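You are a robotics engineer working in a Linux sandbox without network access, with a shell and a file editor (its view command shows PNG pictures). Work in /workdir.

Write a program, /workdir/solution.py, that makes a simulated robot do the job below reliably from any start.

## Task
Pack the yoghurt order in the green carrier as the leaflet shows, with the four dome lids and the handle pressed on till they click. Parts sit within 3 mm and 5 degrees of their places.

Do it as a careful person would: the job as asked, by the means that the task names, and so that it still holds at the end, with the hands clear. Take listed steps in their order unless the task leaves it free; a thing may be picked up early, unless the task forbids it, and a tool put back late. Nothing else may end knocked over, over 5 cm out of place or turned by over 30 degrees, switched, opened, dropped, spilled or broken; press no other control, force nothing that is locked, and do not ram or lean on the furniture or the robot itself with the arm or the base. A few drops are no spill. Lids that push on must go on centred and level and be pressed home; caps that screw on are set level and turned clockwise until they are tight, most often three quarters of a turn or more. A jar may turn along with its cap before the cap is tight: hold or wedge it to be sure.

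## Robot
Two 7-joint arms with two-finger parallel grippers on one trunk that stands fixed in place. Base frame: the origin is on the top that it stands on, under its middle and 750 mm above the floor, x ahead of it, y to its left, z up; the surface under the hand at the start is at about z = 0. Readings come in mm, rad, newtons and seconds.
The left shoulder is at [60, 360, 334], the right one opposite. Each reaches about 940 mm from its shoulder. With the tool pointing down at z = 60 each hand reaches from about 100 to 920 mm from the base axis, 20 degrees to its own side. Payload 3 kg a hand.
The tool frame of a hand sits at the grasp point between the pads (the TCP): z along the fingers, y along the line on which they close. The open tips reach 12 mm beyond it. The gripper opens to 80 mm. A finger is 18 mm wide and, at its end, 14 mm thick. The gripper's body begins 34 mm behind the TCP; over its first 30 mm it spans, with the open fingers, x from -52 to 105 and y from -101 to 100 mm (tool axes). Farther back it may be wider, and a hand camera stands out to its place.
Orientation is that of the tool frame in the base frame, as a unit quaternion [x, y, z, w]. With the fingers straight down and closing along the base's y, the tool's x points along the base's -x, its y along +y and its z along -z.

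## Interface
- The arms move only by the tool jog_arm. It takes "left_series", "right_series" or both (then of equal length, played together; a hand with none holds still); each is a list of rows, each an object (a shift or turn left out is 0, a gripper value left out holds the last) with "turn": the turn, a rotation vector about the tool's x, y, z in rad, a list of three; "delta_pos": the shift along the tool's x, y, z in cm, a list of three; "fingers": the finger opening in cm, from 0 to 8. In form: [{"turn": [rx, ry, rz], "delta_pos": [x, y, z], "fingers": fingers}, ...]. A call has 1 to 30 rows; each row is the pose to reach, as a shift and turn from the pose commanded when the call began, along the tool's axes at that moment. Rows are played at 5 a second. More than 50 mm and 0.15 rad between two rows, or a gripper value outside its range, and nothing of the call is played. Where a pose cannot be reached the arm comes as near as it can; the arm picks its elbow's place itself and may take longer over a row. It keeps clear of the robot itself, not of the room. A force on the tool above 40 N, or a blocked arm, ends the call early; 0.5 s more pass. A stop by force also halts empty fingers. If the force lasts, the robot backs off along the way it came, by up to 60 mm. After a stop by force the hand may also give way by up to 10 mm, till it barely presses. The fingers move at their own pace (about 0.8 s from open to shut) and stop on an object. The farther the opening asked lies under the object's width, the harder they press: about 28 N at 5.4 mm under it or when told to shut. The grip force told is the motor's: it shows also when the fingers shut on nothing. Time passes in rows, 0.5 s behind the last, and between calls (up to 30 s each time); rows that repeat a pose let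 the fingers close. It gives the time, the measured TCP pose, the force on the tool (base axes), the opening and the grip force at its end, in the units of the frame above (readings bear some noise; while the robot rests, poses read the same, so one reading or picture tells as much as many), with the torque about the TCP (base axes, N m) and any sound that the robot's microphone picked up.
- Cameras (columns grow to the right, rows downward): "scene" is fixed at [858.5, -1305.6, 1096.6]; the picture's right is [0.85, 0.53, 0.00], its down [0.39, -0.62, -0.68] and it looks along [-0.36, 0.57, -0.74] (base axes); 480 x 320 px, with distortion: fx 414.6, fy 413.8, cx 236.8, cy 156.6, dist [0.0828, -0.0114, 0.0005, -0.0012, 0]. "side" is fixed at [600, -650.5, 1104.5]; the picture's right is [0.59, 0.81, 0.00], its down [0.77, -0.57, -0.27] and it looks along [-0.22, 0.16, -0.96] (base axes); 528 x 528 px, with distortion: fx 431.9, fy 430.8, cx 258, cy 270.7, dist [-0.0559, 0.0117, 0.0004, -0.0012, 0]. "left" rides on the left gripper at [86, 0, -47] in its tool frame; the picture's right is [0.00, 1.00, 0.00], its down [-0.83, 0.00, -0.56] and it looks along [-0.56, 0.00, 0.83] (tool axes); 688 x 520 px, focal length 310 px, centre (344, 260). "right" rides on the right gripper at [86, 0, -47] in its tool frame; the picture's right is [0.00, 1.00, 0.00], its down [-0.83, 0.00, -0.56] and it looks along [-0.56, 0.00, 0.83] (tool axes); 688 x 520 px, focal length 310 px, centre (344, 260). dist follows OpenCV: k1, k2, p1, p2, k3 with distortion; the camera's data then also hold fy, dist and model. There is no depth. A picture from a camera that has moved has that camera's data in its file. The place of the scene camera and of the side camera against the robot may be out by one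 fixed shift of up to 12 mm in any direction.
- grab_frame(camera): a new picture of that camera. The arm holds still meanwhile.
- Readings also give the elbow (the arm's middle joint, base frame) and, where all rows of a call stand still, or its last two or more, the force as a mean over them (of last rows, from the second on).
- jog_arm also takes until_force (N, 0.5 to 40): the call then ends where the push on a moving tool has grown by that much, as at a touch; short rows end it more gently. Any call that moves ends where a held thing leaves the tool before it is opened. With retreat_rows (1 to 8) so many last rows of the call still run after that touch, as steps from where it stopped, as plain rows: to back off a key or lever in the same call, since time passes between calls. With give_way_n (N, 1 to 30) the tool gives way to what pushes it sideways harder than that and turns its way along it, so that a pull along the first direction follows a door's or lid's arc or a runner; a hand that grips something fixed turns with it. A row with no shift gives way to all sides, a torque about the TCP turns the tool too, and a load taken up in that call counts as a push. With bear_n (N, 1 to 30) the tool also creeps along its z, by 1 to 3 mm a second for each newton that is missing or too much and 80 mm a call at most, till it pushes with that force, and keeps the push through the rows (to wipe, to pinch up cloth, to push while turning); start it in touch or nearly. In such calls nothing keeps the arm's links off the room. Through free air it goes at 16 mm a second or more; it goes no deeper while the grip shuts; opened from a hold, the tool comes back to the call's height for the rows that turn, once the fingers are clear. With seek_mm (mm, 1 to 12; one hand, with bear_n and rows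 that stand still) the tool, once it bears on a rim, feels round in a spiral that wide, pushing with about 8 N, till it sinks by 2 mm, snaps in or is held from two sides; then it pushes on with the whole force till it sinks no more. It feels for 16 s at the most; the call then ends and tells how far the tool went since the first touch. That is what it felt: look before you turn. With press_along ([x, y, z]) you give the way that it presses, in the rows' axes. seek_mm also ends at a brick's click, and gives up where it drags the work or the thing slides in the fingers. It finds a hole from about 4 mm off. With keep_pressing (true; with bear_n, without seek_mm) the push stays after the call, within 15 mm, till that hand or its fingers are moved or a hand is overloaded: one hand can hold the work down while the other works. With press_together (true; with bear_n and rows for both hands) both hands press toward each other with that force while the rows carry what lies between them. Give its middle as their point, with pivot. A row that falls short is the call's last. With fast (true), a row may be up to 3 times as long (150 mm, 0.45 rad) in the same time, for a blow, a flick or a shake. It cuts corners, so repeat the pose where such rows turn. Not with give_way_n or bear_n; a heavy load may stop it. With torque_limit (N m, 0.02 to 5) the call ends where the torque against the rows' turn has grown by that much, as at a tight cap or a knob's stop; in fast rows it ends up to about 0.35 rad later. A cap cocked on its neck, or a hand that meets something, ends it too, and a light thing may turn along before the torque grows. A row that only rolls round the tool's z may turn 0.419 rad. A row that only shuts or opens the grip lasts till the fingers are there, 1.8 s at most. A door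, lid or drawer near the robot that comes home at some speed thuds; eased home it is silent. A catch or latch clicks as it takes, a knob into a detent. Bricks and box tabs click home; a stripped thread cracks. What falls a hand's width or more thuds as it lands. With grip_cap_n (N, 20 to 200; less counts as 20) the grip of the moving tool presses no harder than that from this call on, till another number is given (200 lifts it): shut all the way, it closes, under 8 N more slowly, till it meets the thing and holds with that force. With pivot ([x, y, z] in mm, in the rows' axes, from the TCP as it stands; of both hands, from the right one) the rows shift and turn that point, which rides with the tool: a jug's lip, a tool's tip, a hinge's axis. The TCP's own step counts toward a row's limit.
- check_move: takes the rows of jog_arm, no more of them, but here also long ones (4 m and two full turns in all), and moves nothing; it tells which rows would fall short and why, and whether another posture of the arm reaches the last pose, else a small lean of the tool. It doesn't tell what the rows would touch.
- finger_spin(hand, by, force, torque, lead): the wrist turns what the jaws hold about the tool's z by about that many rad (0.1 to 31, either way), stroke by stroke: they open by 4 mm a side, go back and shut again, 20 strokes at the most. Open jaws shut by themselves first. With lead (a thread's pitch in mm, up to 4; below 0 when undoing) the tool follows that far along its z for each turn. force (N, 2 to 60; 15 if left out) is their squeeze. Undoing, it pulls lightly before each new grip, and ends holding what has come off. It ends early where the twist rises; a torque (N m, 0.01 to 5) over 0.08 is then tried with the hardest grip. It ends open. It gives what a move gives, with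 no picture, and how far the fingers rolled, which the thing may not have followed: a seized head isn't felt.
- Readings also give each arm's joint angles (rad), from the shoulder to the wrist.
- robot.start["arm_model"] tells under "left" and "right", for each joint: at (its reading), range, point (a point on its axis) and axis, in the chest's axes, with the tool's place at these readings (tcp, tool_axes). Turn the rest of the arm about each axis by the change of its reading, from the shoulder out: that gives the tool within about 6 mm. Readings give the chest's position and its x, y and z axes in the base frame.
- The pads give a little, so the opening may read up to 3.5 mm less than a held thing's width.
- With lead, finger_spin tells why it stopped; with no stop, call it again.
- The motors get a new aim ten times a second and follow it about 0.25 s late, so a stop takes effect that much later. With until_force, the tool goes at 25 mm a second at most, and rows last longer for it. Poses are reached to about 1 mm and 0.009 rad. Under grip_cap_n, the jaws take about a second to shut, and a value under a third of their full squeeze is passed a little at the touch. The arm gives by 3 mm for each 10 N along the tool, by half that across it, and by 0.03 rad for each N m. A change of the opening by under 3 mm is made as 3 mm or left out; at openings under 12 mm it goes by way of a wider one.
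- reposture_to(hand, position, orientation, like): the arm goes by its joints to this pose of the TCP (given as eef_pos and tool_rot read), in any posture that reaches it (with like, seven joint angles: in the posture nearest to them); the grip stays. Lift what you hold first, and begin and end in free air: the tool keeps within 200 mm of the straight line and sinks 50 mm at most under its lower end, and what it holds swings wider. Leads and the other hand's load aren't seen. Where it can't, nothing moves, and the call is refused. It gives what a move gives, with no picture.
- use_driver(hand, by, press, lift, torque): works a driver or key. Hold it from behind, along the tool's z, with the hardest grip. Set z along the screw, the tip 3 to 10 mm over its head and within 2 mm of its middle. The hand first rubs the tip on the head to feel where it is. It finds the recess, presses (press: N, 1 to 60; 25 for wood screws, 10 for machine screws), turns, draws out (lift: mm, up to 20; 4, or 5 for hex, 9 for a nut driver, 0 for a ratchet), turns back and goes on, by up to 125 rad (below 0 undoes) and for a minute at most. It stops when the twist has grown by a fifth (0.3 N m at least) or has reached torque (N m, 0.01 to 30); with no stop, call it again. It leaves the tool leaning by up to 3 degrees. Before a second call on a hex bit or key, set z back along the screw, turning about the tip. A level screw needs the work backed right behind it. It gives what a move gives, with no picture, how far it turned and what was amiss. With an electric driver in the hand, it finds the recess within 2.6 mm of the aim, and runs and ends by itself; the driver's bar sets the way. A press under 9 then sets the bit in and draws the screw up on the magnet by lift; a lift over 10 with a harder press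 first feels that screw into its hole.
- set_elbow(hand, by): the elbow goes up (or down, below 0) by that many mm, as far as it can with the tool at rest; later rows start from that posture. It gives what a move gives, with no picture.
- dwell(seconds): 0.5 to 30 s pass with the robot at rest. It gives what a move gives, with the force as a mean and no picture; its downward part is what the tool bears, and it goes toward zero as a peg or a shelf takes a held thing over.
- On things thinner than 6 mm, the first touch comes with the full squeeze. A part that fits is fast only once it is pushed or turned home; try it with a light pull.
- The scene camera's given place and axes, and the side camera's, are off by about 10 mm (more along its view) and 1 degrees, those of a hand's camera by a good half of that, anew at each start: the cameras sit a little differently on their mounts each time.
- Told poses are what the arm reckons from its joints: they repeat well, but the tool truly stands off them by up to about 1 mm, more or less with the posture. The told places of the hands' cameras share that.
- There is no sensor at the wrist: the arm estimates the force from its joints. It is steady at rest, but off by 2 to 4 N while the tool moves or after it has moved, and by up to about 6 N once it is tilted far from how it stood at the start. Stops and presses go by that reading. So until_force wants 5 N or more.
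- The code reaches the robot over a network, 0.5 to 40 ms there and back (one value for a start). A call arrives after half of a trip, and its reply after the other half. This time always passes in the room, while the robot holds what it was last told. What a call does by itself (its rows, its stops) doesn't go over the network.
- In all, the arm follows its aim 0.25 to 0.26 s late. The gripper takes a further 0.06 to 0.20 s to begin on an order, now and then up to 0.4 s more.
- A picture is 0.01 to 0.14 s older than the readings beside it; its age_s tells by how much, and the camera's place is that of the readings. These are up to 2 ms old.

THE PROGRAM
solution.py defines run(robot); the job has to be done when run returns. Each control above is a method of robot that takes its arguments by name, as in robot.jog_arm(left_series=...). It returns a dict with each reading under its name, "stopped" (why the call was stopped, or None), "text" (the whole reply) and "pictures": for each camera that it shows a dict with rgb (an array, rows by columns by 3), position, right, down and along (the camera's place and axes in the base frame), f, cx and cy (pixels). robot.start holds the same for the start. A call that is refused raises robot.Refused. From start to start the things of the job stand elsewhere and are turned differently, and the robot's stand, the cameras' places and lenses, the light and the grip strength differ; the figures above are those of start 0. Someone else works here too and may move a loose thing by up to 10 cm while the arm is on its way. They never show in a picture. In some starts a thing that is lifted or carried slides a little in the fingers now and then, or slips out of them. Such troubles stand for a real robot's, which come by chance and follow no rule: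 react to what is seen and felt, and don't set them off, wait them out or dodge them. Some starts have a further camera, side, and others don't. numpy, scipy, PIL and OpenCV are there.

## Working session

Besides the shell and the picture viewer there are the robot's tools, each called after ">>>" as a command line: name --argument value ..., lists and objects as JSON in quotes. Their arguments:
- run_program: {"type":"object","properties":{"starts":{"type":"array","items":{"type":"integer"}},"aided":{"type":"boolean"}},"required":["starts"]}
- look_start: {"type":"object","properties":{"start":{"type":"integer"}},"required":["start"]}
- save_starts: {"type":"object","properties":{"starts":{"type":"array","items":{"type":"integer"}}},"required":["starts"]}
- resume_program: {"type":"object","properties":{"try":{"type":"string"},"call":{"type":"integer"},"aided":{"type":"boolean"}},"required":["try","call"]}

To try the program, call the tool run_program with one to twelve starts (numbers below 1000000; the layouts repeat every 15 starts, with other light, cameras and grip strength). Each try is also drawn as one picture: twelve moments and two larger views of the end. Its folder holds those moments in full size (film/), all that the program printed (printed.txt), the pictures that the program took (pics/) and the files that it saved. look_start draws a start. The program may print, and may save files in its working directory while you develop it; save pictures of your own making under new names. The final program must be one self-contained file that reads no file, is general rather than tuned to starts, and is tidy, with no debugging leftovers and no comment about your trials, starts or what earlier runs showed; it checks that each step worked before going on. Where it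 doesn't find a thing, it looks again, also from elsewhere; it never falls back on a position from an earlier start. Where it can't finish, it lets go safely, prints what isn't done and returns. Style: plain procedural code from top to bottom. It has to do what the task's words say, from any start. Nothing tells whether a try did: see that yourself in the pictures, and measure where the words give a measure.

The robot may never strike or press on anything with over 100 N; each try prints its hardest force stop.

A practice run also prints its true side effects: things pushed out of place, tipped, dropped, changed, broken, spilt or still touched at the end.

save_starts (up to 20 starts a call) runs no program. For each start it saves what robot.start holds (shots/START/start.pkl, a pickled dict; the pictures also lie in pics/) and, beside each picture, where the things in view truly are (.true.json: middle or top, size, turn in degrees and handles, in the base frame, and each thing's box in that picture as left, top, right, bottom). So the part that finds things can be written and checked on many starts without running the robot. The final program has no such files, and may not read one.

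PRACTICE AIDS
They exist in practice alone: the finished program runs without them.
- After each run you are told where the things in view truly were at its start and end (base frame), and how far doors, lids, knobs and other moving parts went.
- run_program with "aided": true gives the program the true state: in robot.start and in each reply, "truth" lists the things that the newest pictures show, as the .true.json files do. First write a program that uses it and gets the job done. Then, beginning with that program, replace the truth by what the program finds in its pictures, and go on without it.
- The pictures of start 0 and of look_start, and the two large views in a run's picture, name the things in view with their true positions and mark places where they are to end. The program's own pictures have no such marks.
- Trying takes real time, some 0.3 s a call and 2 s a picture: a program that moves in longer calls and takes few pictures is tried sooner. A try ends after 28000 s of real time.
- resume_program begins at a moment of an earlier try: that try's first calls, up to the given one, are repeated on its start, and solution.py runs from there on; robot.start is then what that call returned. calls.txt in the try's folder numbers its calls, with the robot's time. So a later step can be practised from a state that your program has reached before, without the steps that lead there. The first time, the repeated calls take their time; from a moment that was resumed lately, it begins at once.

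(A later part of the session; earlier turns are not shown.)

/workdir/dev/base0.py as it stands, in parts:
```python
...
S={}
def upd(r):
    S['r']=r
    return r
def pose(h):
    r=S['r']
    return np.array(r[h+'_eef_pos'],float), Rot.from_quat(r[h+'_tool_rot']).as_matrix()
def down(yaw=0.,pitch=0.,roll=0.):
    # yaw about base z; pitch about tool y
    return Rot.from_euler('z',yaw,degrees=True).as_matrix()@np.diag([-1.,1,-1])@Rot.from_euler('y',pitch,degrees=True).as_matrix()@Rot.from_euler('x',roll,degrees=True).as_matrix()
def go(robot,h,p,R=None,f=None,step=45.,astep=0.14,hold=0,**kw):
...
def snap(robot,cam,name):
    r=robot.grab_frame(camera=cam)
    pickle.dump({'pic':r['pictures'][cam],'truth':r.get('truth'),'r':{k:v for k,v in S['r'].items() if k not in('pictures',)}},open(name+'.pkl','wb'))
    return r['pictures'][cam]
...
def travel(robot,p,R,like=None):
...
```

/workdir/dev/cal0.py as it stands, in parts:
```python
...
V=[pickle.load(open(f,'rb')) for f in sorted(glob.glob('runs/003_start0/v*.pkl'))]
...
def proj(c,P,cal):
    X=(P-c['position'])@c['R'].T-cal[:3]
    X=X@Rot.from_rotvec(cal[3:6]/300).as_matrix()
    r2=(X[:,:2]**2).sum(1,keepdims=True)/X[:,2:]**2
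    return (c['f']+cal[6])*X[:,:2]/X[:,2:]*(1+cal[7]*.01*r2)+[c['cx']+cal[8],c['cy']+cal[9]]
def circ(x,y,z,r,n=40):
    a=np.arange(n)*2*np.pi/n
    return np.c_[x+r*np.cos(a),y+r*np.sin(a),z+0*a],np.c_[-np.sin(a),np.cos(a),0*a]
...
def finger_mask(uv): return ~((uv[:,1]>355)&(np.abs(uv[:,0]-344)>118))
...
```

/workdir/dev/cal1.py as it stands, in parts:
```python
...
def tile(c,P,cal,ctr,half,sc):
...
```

View /workdir/pics/m.png

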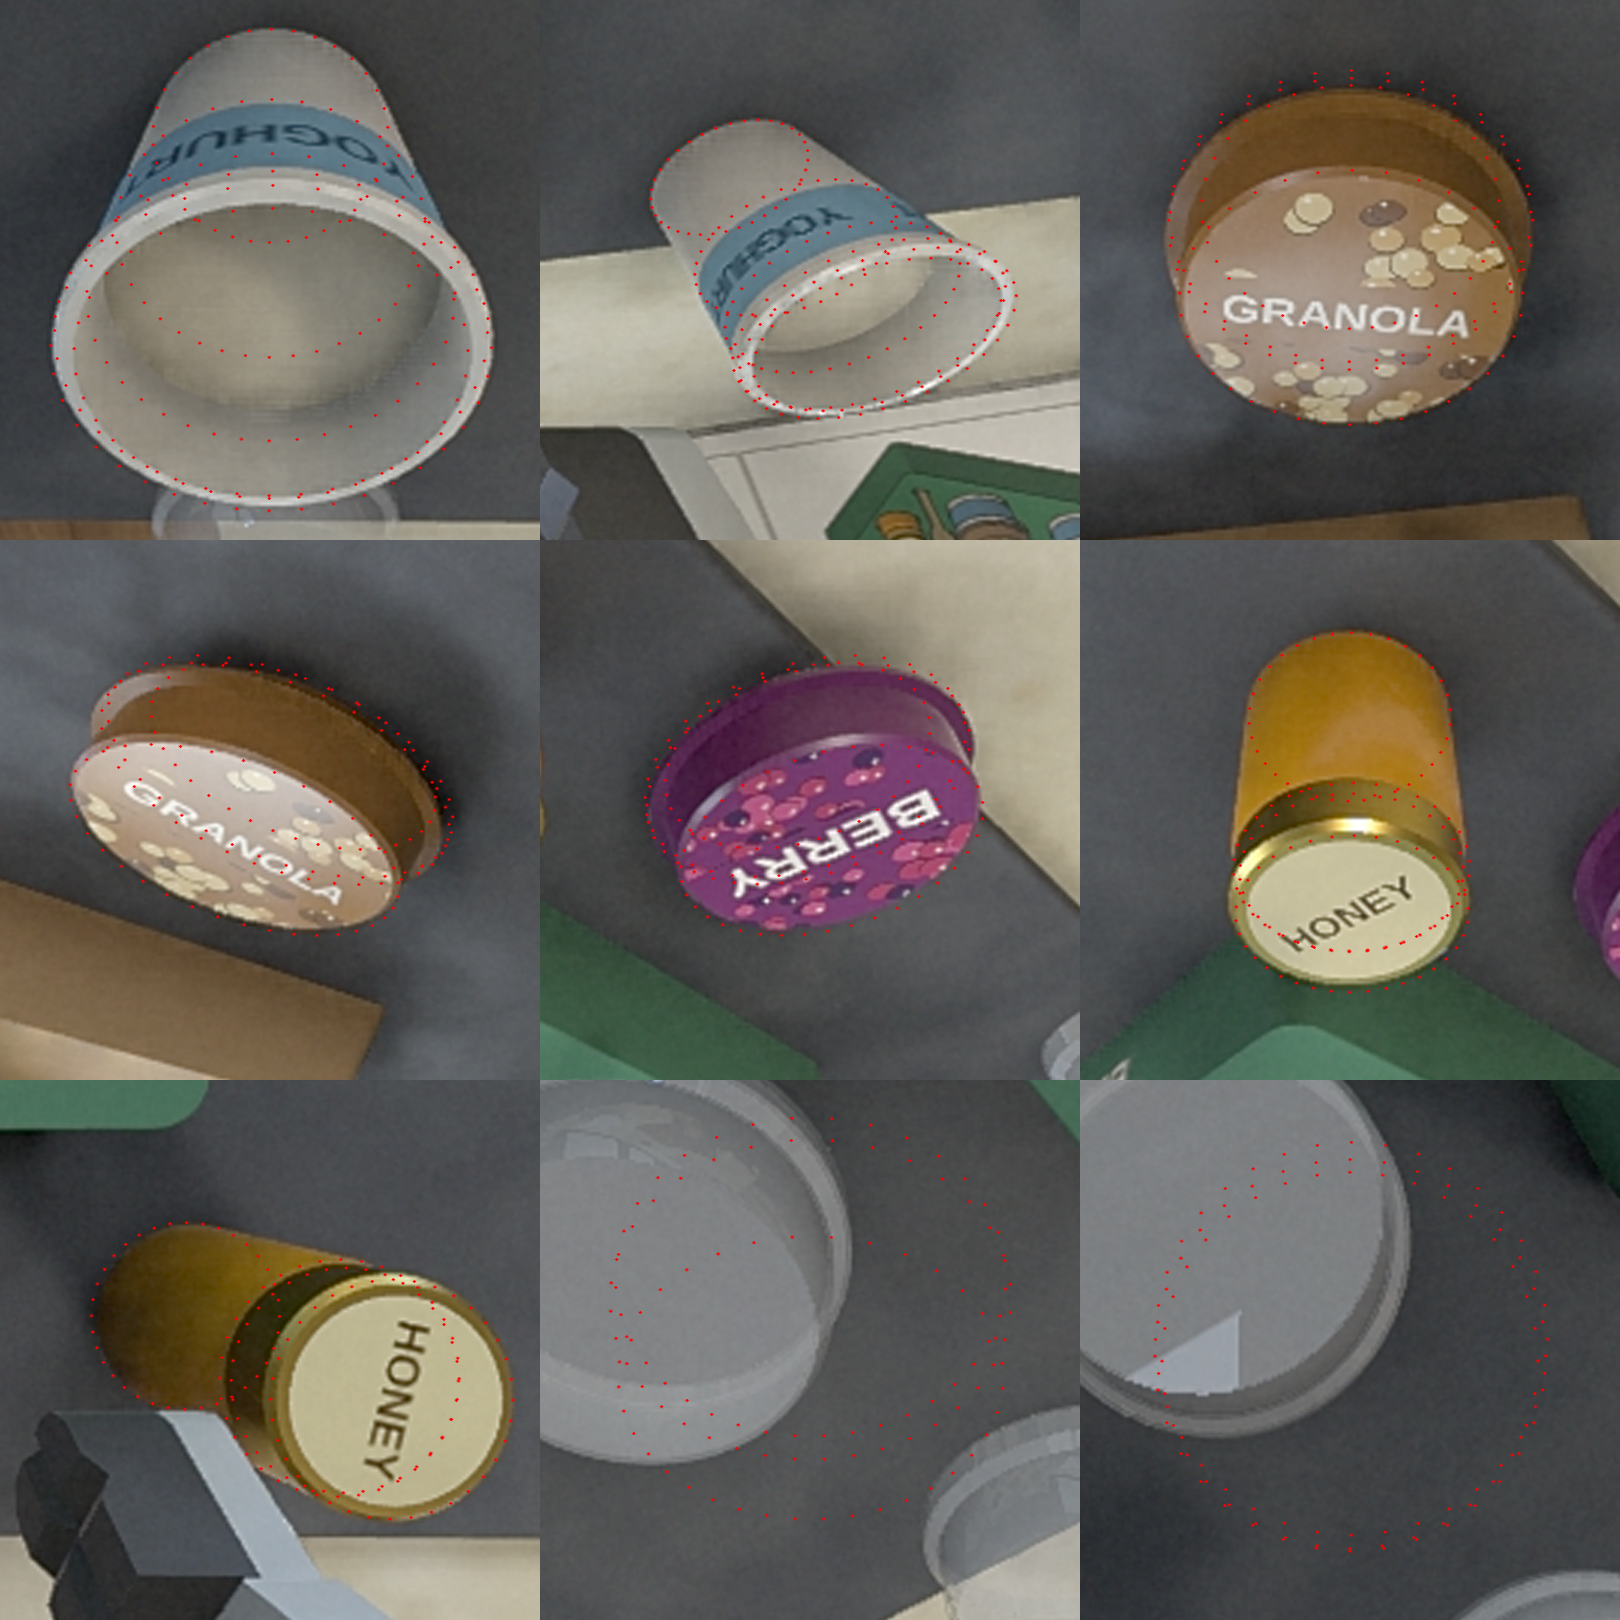

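```bash
cd /workdir; cat > dev/prof.py <<'EOF'
import sys; sys.path.insert(0,'dev')
from cal1 import *
cal,g=pickle.load(open('dev/cal1.pkl','rb'))
for v in V:
    c=v['pic'];im=np.sqrt(c['img']);c['gx']=cv2.Sobel(im,cv2.CV_32F,1,0)/8;c['gy']=cv2.Sobel(im,cv2.CV_32F,0,1)/8
def score(c,P,T):
    sh=P.shape[:-1];P=P.reshape(-1,3);T=T.reshape(-1,3)
    uv=proj(c,P,cal);t=proj(c,P+T*.1,cal)-uv;t/=np.linalg.norm(t,axis=1)[:,None]
    ok=(uv>5).all(1)&(uv<[683,515]).all(1)&finger_mask(uv)
    u=uv.astype(np.float32).reshape(-1,sh[-1],2)
    gx=cv2.remap(c['gx'],u[...,0],u[...,1],cv2.INTER_LINEAR).reshape(-1,3);gy=cv2.remap(c['gy'],u[...,0],u[...,1],cv2.INTER_LINEAR).reshape(-1,3)
    n=np.linalg.norm(-gx*t[:,1:]+gy*t[:,:1],axis=1);tt=np.linalg.norm(gx*t[:,:1]+gy*t[:,1:],axis=1)
    return (ok*(n-tt)/(np.hypot(n,tt)+.25)).reshape(sh).mean(-1)
a=np.arange(60)*2*np.pi/60;U=np.c_[np.cos(a),np.sin(a),0*a];T0=np.c_[-np.sin(a),np.cos(a),0*a]
def vis(x,y):
    out=[]
    for v in V:
        c=v['pic'];p=np.array([[x,y,25.]]);u=proj(c,p,cal)
        if (p-c['position'])@c['along']>0 and np.linalg.norm(p-c['position'])<330 and (u>40).all() and (u<[640,480]).all() and finger_mask(u)[0]: out.append(c)
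    return out
def locate(x,y,r,z,w,st):
    X,Y=np.meshgrid(np.arange(-w,w+.01,st)+x,np.arange(-w,w+.01,st)+y)
    P=np.stack([X,Y,0*X+z],-1)[:,:,None]+r*U
    s=sum(score(c,P,np.broadcast_to(T0,P.shape)) for c in vis(x,y));i=np.argmax(s);return X.flat[i],Y.flat[i]
out=[]
for nm,x,y,r,z,w in [('pot',404,-824,29,67,2),('pot',361,-673,29,67,2),('gran',421,-271,25,30,2),('berry',549,-423,25,30,2),('honey',524,-351,13.5,53,2),('lid',465,-590,28,31,40)]:
    x,y=locate(x,y,r,z,w,w/20);x,y=locate(x,y,r,z,2,.2)
    Rr,Z=np.meshgrid(np.arange(10,35,.2),np.arange(66,-4,-.2))
    P=np.stack([0*Z+x,0*Z+y,Z+8],-1)[:,:,None]+Rr[...,None,None]*U
    cs=vis(x,y);s=sum(score(c,P,np.broadcast_to(T0,P.shape)) for c in cs)/len(cs)
    from scipy.ndimage import maximum_filter
    pk=np.argwhere((s==maximum_filter(s,7))&(s>.08))
    print(nm,round(x,1),round(y,1),len(cs),[(round(float(Rr[i,j]),1),round(float(Z[i,j]),1),round(float(s[i,j]),2)) for i,j in sorted(pk,key=lambda k:-s[k[0],k[1]])[:9]])
    out.append(cv2.resize(np.clip(s/s.max()*255,0,255).astype('uint8'),None,fx=2,fy=2))
cv2.imwrite('pics/m.png',np.hstack(out))
def rings(x,y,L): return np.concatenate([circ(x,y,8+z,r,24)[0] for r,z in L])
lid=[(31.5,0),(31.5,5),(28,23)]
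cs=vis(x,y)
Ts=[tile(c,rings(x,y,lid),cal,[x,y,20],h,s) for c in cs for h,s in [(90,3) if np.linalg.norm(c['position']-[x,y,20])<200 else (54,5)]][-6:]
cv2.imwrite('pics/m2.png',np.vstack([np.hstack(Ts[i:i+3]) for i in(0,3)])[...,::-1])
EOF
python3 dev/prof.py
```

```text
Traceback (most recent call last):
  File "/workdir/dev/prof.py", line 30, in <module>
    cs=vis(x,y);s=sum(score(c,P,np.broadcast_to(T0,P.shape)) for c in cs)/len(cs)
                  ~~~^^^^^^^^^^^^^^^^^^^^^^^^^^^^^^^^^^^^^^^^^^^^^^^^^^^^
  File "/workdir/dev/prof.py", line 30, in <genexpr>
    cs=vis(x,y);s=sum(score(c,P,np.broadcast_to(T0,P.shape)) for c in cs)/len(cs)
                      ~~~~~^^^^^^^^^^^^^^^^^^^^^^^^^^^^^^^^^
  File "/workdir/dev/prof.py", line 11, in score
    gx=cv2.remap(c['gx'],u[...,0],u[...,1],cv2.INTER_LINEAR).reshape(-1,3);gy=cv2.remap(c['gy'],u[...,0],u[...,1],cv2.INTER_LINEAR).reshape(-1,3)
       ~~~~~~~~~^^^^^^^^^^^^^^^^^^^^^^^^^^^^^^^^^^^^^^^^^^^^
cv2.error: OpenCV(4.12.0) /io/opencv/modules/imgproc/src/imgwarp.cpp:1713: error: (-215:Assertion failed) dst.cols < SHRT_MAX && dst.rows < SHRT_MAX && src.cols < SHRT_MAX && src.rows < SHRT_MAX in function 'remap'
```

View /workdir/pics/m2.png

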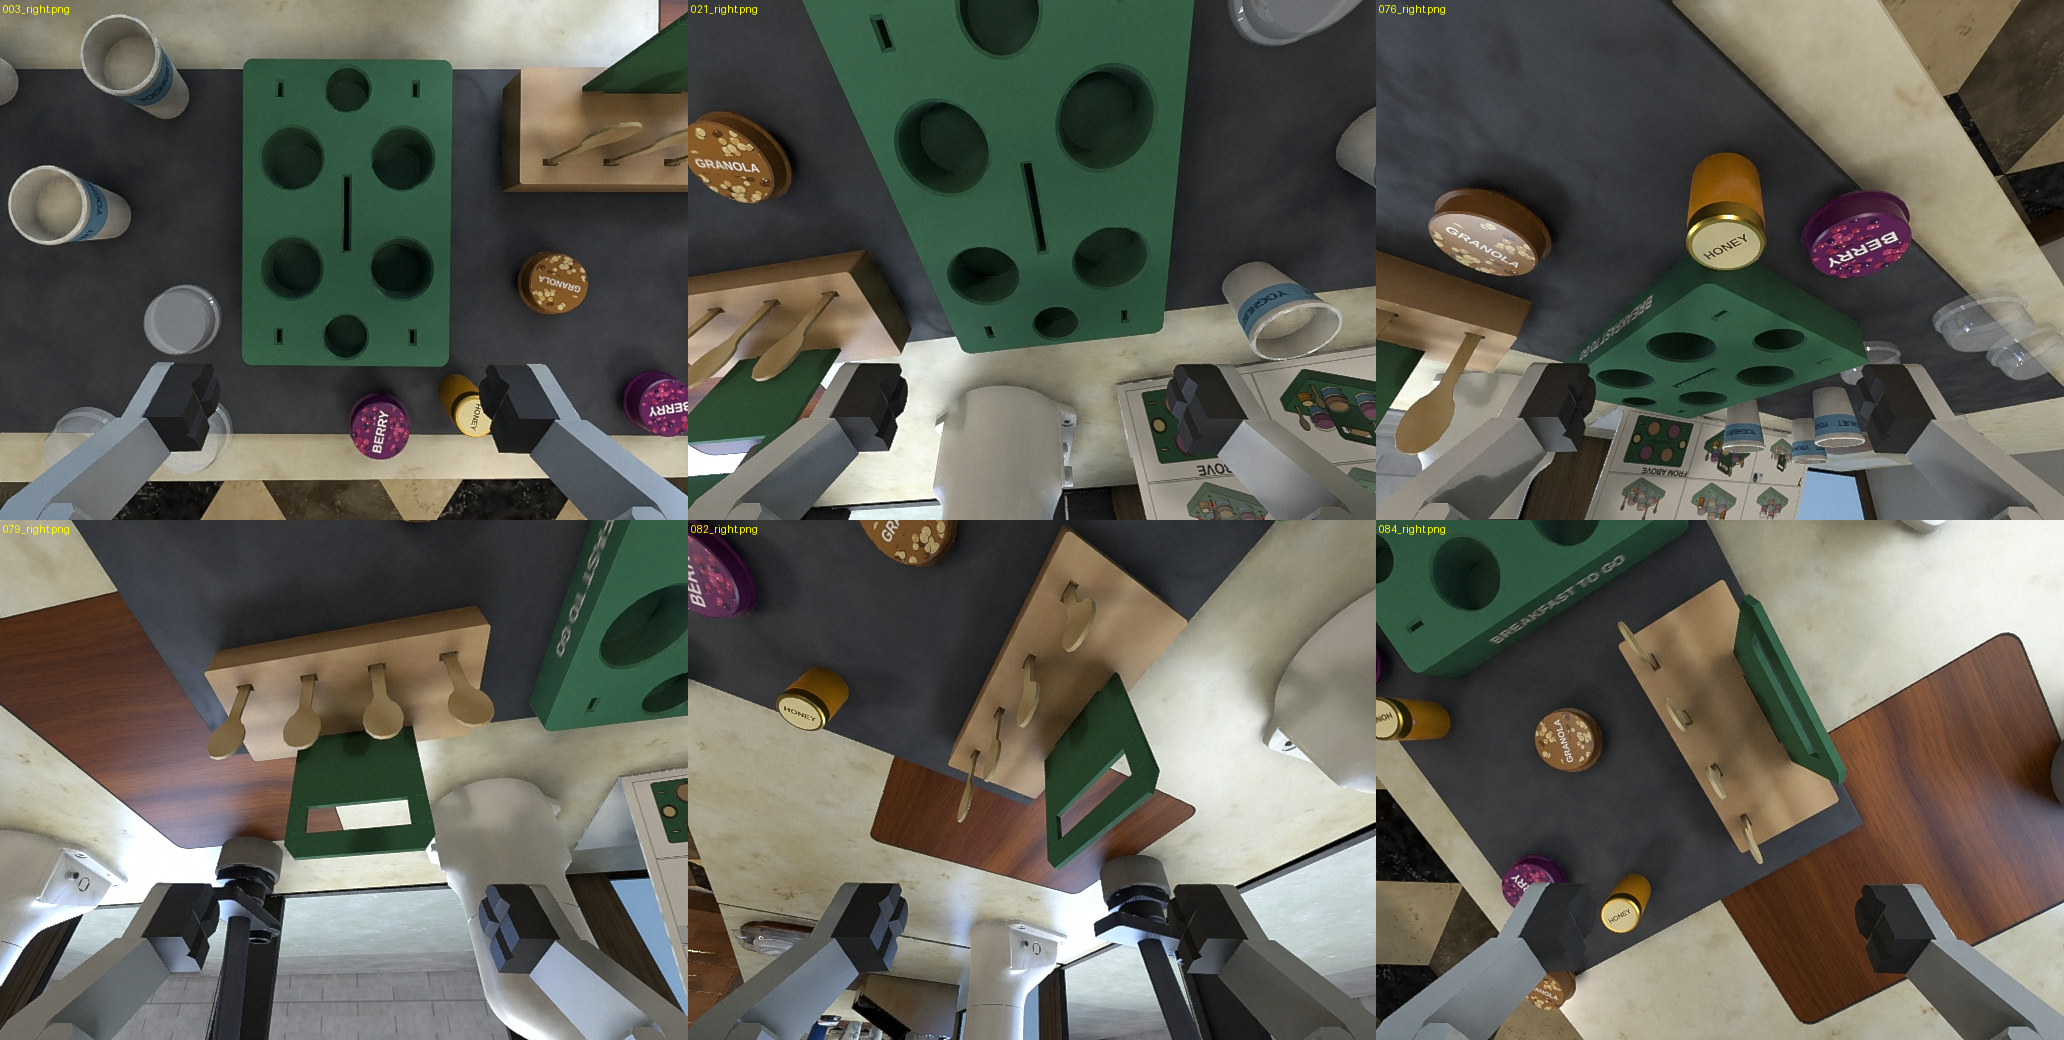

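```bash
cd /workdir; sed -i 's/u=uv.astype(np.float32).reshape(-1,sh\[-1\],2)/u=uv.astype(np.float32).reshape(sh[0],-1,2)/' dev/prof.py; python3 dev/prof.py
```

```text
pot 404.2 -823.8 2 [(29.2, 59.0, 0.87), (26.2, 59.8, 0.81), (28.2, 62.8, 0.6), (29.4, 52.2, 0.5), (24.6, 48.6, 0.49), (24.4, 65.2, 0.48), (30.2, 48.8, 0.48), (26.4, 46.8, 0.47), (27.0, 55.8, 0.47)]
pot 361.3 -672.9 3 [(21.6, 1.4, 0.41), (25.2, 34.0, 0.3), (23.4, 4.6, 0.29), (28.6, 55.0, 0.24), (22.4, 6.8, 0.24), (22.8, 9.4, 0.23), (29.8, 59.6, 0.23), (29.8, 57.4, 0.22), (23.2, 11.4, 0.22)]
gran 421.4 -270.8 8 [(25.0, 21.6, 0.72), (28.4, 9.2, 0.49), (28.6, 12.4, 0.42), (26.0, 10.4, 0.32), (29.0, 2.0, 0.3), (25.0, 3.2, 0.26), (26.8, -0.2, 0.25), (25.8, -1.8, 0.22), (33.6, 7.6, 0.21)]
berry 548.6 -422.9 8 [(25.0, 21.6, 0.66), (28.0, 16.8, 0.41), (28.2, 10.2, 0.37), (23.4, 17.2, 0.36), (29.8, 14.2, 0.34), (25.8, 11.4, 0.29), (25.0, 9.2, 0.27), (26.0, 4.6, 0.26), (32.2, 11.8, 0.25)]
honey 524.1 -350.3 6 [(14.0, 44.8, 0.54), (16.4, 43.2, 0.52), (17.4, 2.0, 0.4), (16.0, 34.8, 0.35), (19.0, 39.6, 0.29), (14.2, 32.2, 0.27), (12.2, 38.4, 0.24), (10.6, 35.8, 0.2), (18.0, 10.0, 0.18)]
lid 456.0 -597.2 9 [(30.6, 2.8, 0.54), (31.2, 8.6, 0.54), (30.4, 7.0, 0.53), (28.2, 21.8, 0.48), (30.4, 18.8, 0.47), (26.2, 25.2, 0.47), (28.0, 10.8, 0.44), (29.2, 12.6, 0.44), (25.8, 20.6, 0.32)]
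```

View /workdir/pics/m2.png

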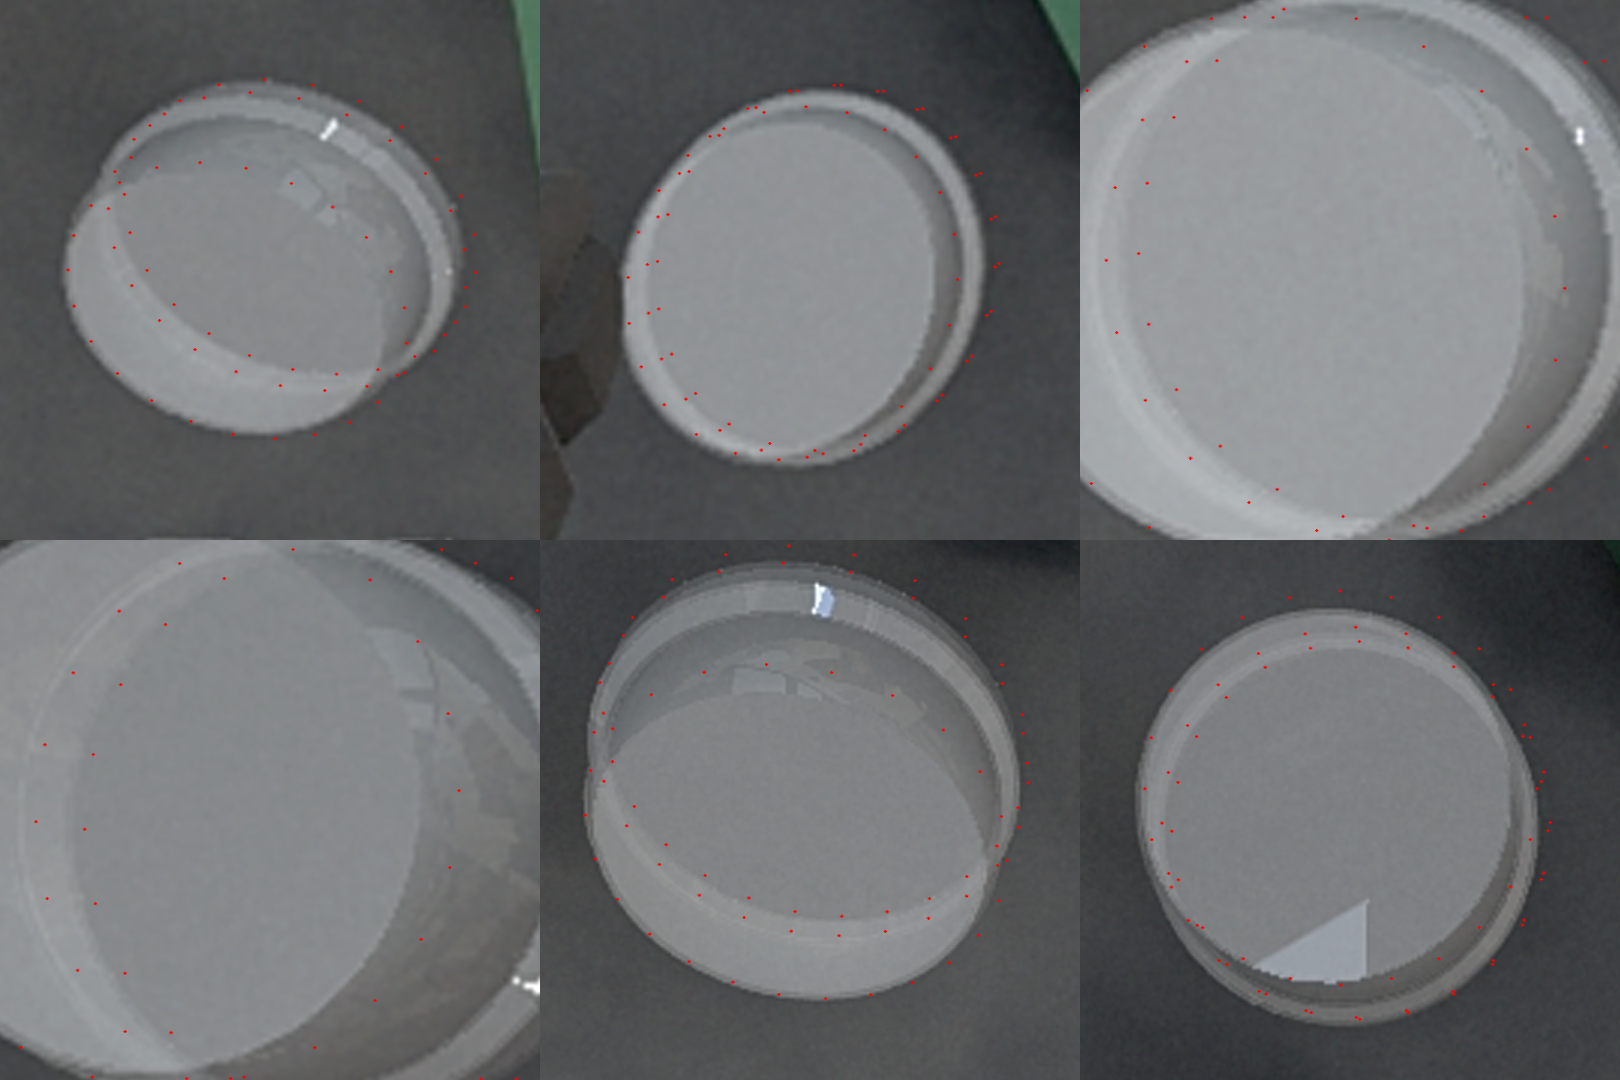

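```bash
cd /workdir; cat > dev/rack.py <<'EOF'
import sys; sys.path.insert(0,'dev')
from cal1 import *
cal,g=pickle.load(open('dev/cal1.pkl','rb'))
def plane(c,o,u,v,w,h,s,cal=cal,grid=10):
    a,b=np.meshgrid(np.arange(int(w*s))/s,np.arange(int(h*s))/s)
    P=np.array(o,float)+a[...,None]*np.array(u,float)+b[...,None]*np.array(v,float)
    uv=proj(c,P.reshape(-1,3),cal).reshape(a.shape+(2,)).astype(np.float32)
    im=cv2.remap(np.clip(255*(c['rgb']/255.)**.7,0,255).astype('uint8'),uv[...,0],uv[...,1],cv2.INTER_CUBIC)
    for i in range(0,w,grid):
        for j in range(0,h,grid): cv2.circle(im,(int(i*s),int(j*s)),2 if i%50==0 and j%50==0 else 1,(255,0,0) if i%50 or j%50 else (0,255,255),-1)
    return im
if __name__=='__main__':
    A=[plane(V[i]['pic'],[230,-320,z],[0,1,0],[1,0,0],220,120,4) for i,z in [(20,38),(19,38)]]
    B=[plane(V[i]['pic'],[321,-320,130],[0,1,0],[0,0,-1],220,120,4) for i in (18,15)]
    C=[plane(V[i]['pic'],[262,-320,170],[0,1,0],[0,0,-1],220,160,4) for i in (18,19)]
    cv2.imwrite('pics/m.png',np.vstack([np.hstack(A),np.hstack(B),np.hstack(C)])[...,::-1])
EOF
python3 dev/rack.py
```

```text
(no output)
```

View /workdir/pics/m.png

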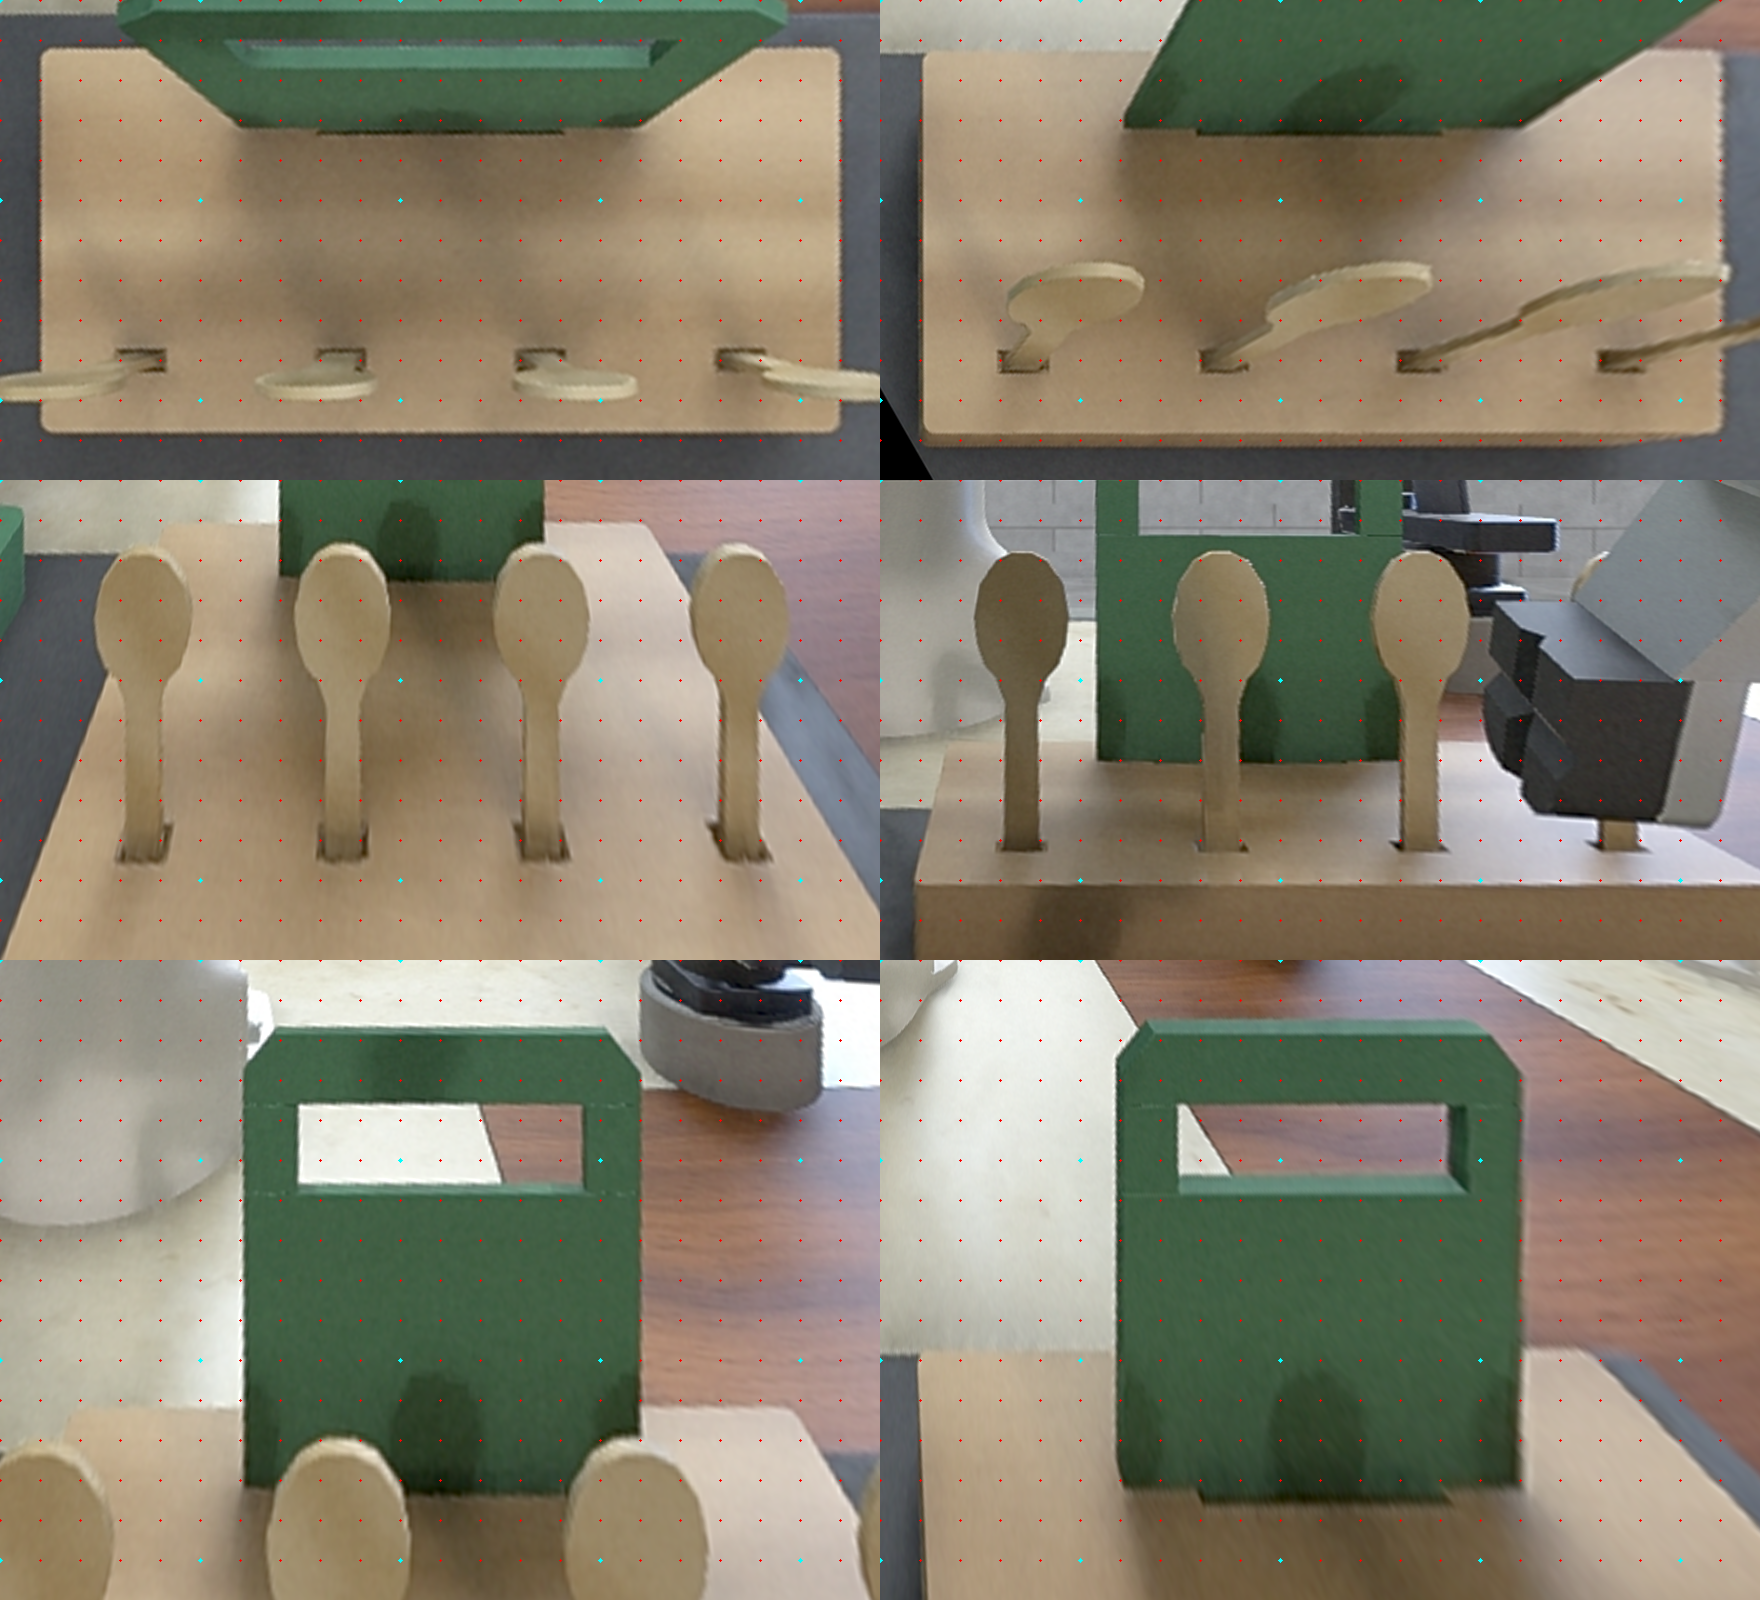

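```bash
cd /workdir; cat >> dev/base0.py <<'EOF'
def say(r):
    t=r['text'].split('\n')
    extra=[l for l in t if not l.startswith(('t:','left_','right_','chest','right joints allow','left joints allow'))]
    print('   pos',r['right_eef_pos'],'F',r['right_contact_force'],'T',r['right_wrist_torque'],'gap',r['right_finger_gap'],r['right_finger_force'],'stop',r['stopped'],extra,[k for k in r if not k.startswith(('left_','right_','chest')) and k not in('t','text','stopped','truth')])
def grip(robot,f,n=2,**kw):
    r=upd(robot.jog_arm(right_series=[{'fingers':f/10}]*n,**kw));say(r);return r
def truth(name):
    for t in S['r'].get('truth',[]):
        if name in t['name']: print('   ',t)
EOF
cat > dev/e3.py <<'EOF'
def run(robot):
    upd(robot.start)
    h='right'
    go(robot,'left',[500,150,300]);go(robot,'left',[500,20,200],down(90,90))
    R=down(178,0)
    def show(nm,R=R):
        travel(robot,[500,-150,270],R);snap(robot,'left',nm+'L');snap(robot,'right',nm+'R')
    def pick(x,y,z,op,R=R,cap=20):
        travel(robot,[x,y,200],R);go(robot,h,[x,y,z+40],R,f=op);go(robot,h,[x,y,z],R,step=15)
        grip(robot,0,grip_cap_n=cap);go(robot,h,[x,y,200],R);say(S['r'])
    def place(x,y,z0,z1,op,R=R,F=6):
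        travel(robot,[x,y,200],R);go(robot,h,[x,y,z0],R);go(robot,h,[x,y,z0],R);say(S['r'])
        say(go(robot,h,[x,y,z1],R,step=3,until_force=F))
        say(upd(robot.dwell(seconds=.5)))
        if op:
            grip(robot,op);go(robot,h,[x,y,200],R)
    travel(robot,[500,-250,250],R);snap(robot,'left','handL0')
    travel(robot,[500,-220,250],down(90,0));snap(robot,'left','handL1')
    pick(404.2,-823.8,56,80);show('pot');place(408.5,-408,100,50,75)
    pick(524.1,-350.4,45,50);show('honey');place(464.2,-453.3,85,40,48)
    pick(421.4,-270.8,25,75);show('tub');place(408.5,-408,100,70,65)
    pick(455.5,-598,22,80);show('lid');place(408.5,-408,115,70,0,F=8)
    for F in (10,15,20,30):
        p,_=pose(h);say(go(robot,h,p-[0,0,10],R,step=1,until_force=F))
    grip(robot,75);go(robot,h,[408,-408,200],R)
    travel(robot,[480,-400,160],R);snap(robot,'right','stack0')
    travel(robot,[450,-280,130],down(-120,-15));snap(robot,'right','stack1')
    go(robot,h,[450,-280,220])
    pick(320,-184.6,94,32,down(178,-5));show('spoon',down(178,-5));show('spoon2',down(90,-5));place(464,-508.2,130,90,32,down(178,-5))
    pick(260,-209.6,140,30,down(90,0));
    travel(robot,[500,-220,300],down(178,0));snap(robot,'left','handleL0');snap(robot,'right','handleR')
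    travel(robot,[500,-220,300],down(90,0));snap(robot,'left','handleL1')
    R=down(89.7,0)
    travel(robot,[363.3,-452.7,200],R);say(go(robot,h,[363.3,-452.7,135],R,step=3,until_force=6))
    for F in (10,15,20,30):
        p,_=pose(h);say(go(robot,h,p-[0,0,10],R,step=1,until_force=F))
    grip(robot,30);go(robot,h,[363.3,-452.7,220],R)
    travel(robot,[480,-400,220],down(178,0));snap(robot,'right','end')
EOF
cat dev/ik0.py dev/base0.py dev/e3.py > solution.py
```

```text
(no output)
```

>>> run_program --starts '[0]' --aided true

```text
start 0: the program ran to its end; ended at 179 s after 113 calls; force stops 0; side effects: none; picture: runs/004_start0/film.png
truly, at the start (base frame, mm): pot carrier middle [363.0, -453.0, 25.0], turned 180.0 degrees; yoghurt pot middle [239.0, -776.0, 38.0], turned -170.0 degrees; granola tub middle [582.0, -78.0, 16.0], turned 133.0 degrees; birch spoon middle [320.0, -285.0, 62.0], turned 90.0 degrees; yoghurt pot middle [251.0, -619.0, 38.0], turned -94.0 degrees; berry tub middle [549.0, -423.0, 19.0], turned 169.0 degrees; birch spoon middle [320.0, -235.0, 62.0], turned 90.0 degrees; yoghurt pot middle [361.0, -673.0, 38.0], turned 96.0 degrees; granola tub middle [421.0, -271.0, 19.0], turned -105.0 degrees; birch spoon middle [320.0, -185.0, 62.0], turned 90.0 degrees; yoghurt pot middle [404.0, -824.0, 38.0], turned -175.0 degrees; berry tub middle [528.0, -175.0, 19.0], turned -81.0 degrees; birch spoon middle [320.0, -135.0, 62.0], turned 90.0 degrees; honey portion middle [454.0, -119.0, 31.0], turned -180.0 degrees; honey portion middle [524.0, -351.0, 31.0], turned -13.0 degrees; dome lid middle [570.0, -689.0, 19.0], turned 67.0 degrees
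truly, at the end (base frame, mm): pot carrier middle [364.0, -453.0, 25.0], turned -180.0 degrees; yoghurt pot middle [239.0, -776.0, 38.0], turned -170.0 degrees; granola tub middle [582.0, -78.0, 16.0], turned 133.0 degrees; birch spoon middle [320.0, -285.0, 62.0], turned 90.0 degrees; yoghurt pot middle [251.0, -619.0, 38.0], turned -94.0 degrees; berry tub middle [549.0, -423.0, 19.0], turned 169.0 degrees; birch spoon middle [320.0, -235.0, 62.0], turned 90.0 degrees; yoghurt pot middle [361.0, -673.0, 38.0], turned 96.0 degrees; granola tub middle [410.0, -409.0, 75.0], turned -104.0 degrees; birch spoon middle [465.0, -508.0, 91.0], turned 90.0 degrees; yoghurt pot middle [409.0, -408.0, 42.0], turned -176.0 degrees; berry tub middle [528.0, -175.0, 19.0], turned -81.0 degrees; birch spoon middle [320.0, -135.0, 62.0], turned 90.0 degrees; honey portion middle [454.0, -119.0, 31.0], turned -180.0 degrees; honey portion middle [465.0, -453.0, 43.0], turned -13.0 degrees; dome lid middle [570.0, -689.0, 19.0], turned 67.0 degrees
, 0.08, 0.02] gap 0.0 18.4 stop None ['hardest press of base, trunk or arm so far: 122 N', 'stops so far: 4'] ["right joints allow a turn about the tool's z of", 'hardest press of base, trunk or arm so far', 'stops so far', 'pictures']
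go right [ 363.1 -452.8  125.1] err [-0.2 -0.2  0.6] [ 0.    0.32 -0.02] F [-1.1, 0.6, 1.1] gap 0.0 18.2 t 166.9 None []
   pos [362.9, -453.0, 125.7] F [-1.1, 0.6, 1.1] T [-0.09, -0.01, -0.01] gap 0.0 18.2 stop None ['hardest press of base, trunk or arm so far: 122 N', 'stops so far: 4'] ["right joints allow a turn about the tool's z of", 'hardest press of base, trunk or arm so far', 'stops so far', 'pictures']
go right [ 362.9 -453.   115.7] err [ 0.4  0.1 -0.7] [-0.08 -0.08 -0.02] F [-0.4, 1.0, 1.5] gap 0.0 18.2 t 169.4 None []
   pos [363.3, -452.9, 115.0] F [-0.4, 1.0, 1.5] T [-0.1, -0.21, 0.02] gap 0.0 18.2 stop None ['hardest press of base, trunk or arm so far: 122 N', 'stops so far: 4'] ["right joints allow a turn about the tool's z of", 'hardest press of base, trunk or arm so far', 'stops so far', 'pictures']
go right [ 363.3 -452.9  105. ] err [0.1 0.  0.4] [-0.08 -0.08 -0.02] F [-0.3, 1.9, 0.8] gap 0.0 18.0 t 171.9 None []
   pos [363.4, -452.9, 105.4] F [-0.3, 1.9, 0.8] T [-0.2, -0.06, 0.14] gap 0.0 18.0 stop None ['hardest press of base, trunk or arm so far: 122 N', 'stops so far: 4'] ["right joints allow a turn about the tool's z of", 'hardest press of base, trunk or arm so far', 'stops so far', 'pictures']
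go right [ 363.4 -452.9   95.4] err [-0.3 -0.2  0.1] [-0.08 -0.08 -0.02] F [1.2, -0.1, 0.1] gap 0.0 18.3 t 174.4 None []
   pos [363.1, -453.1, 95.5] F [1.2, -0.1, 0.1] T [0.02, 0.07, -0.03] gap 0.0 18.3 stop None ['hardest press of base, trunk or arm so far: 122 N', 'stops so far: 4'] ["right joints allow a turn about the tool's z of", 'hardest press of base, trunk or arm so far', 'stops so far', 'pictures']
   pos [363.1, -453.1, 95.5] F [1.1, -0.1, 0.1] T [0.03, 0.05, -0.02] gap 29.9 0.1 stop None ['hardest press of base, trunk or arm so far: 122 N', 'stops so far: 4'] ["right joints allow a turn about the tool's z of", 'hardest press of base, trunk or arm so far', 'stops so far', 'pictures']
go right [ 363.3 -452.7  220. ] err [-0.3 -0.8 -0.2] [ 0.16 -0.16 -0.02] F [-1.4, 0.5, -1.0] gap 29.9 0.0 t 176.8 None []
travel [ 480. -400.  220.] err [ 0.1 -0.4 -0.2] [0.12 0.23 0.05] q [-0.13 -0.2   0.04  2.62  0.01  0.72 -3.21] dq [ 0.06  0.   -0.06 -0.   -0.02  0.01  0.01] dt 2.6 real 0.7 None [-0.8, 2.0, 1.0]
```

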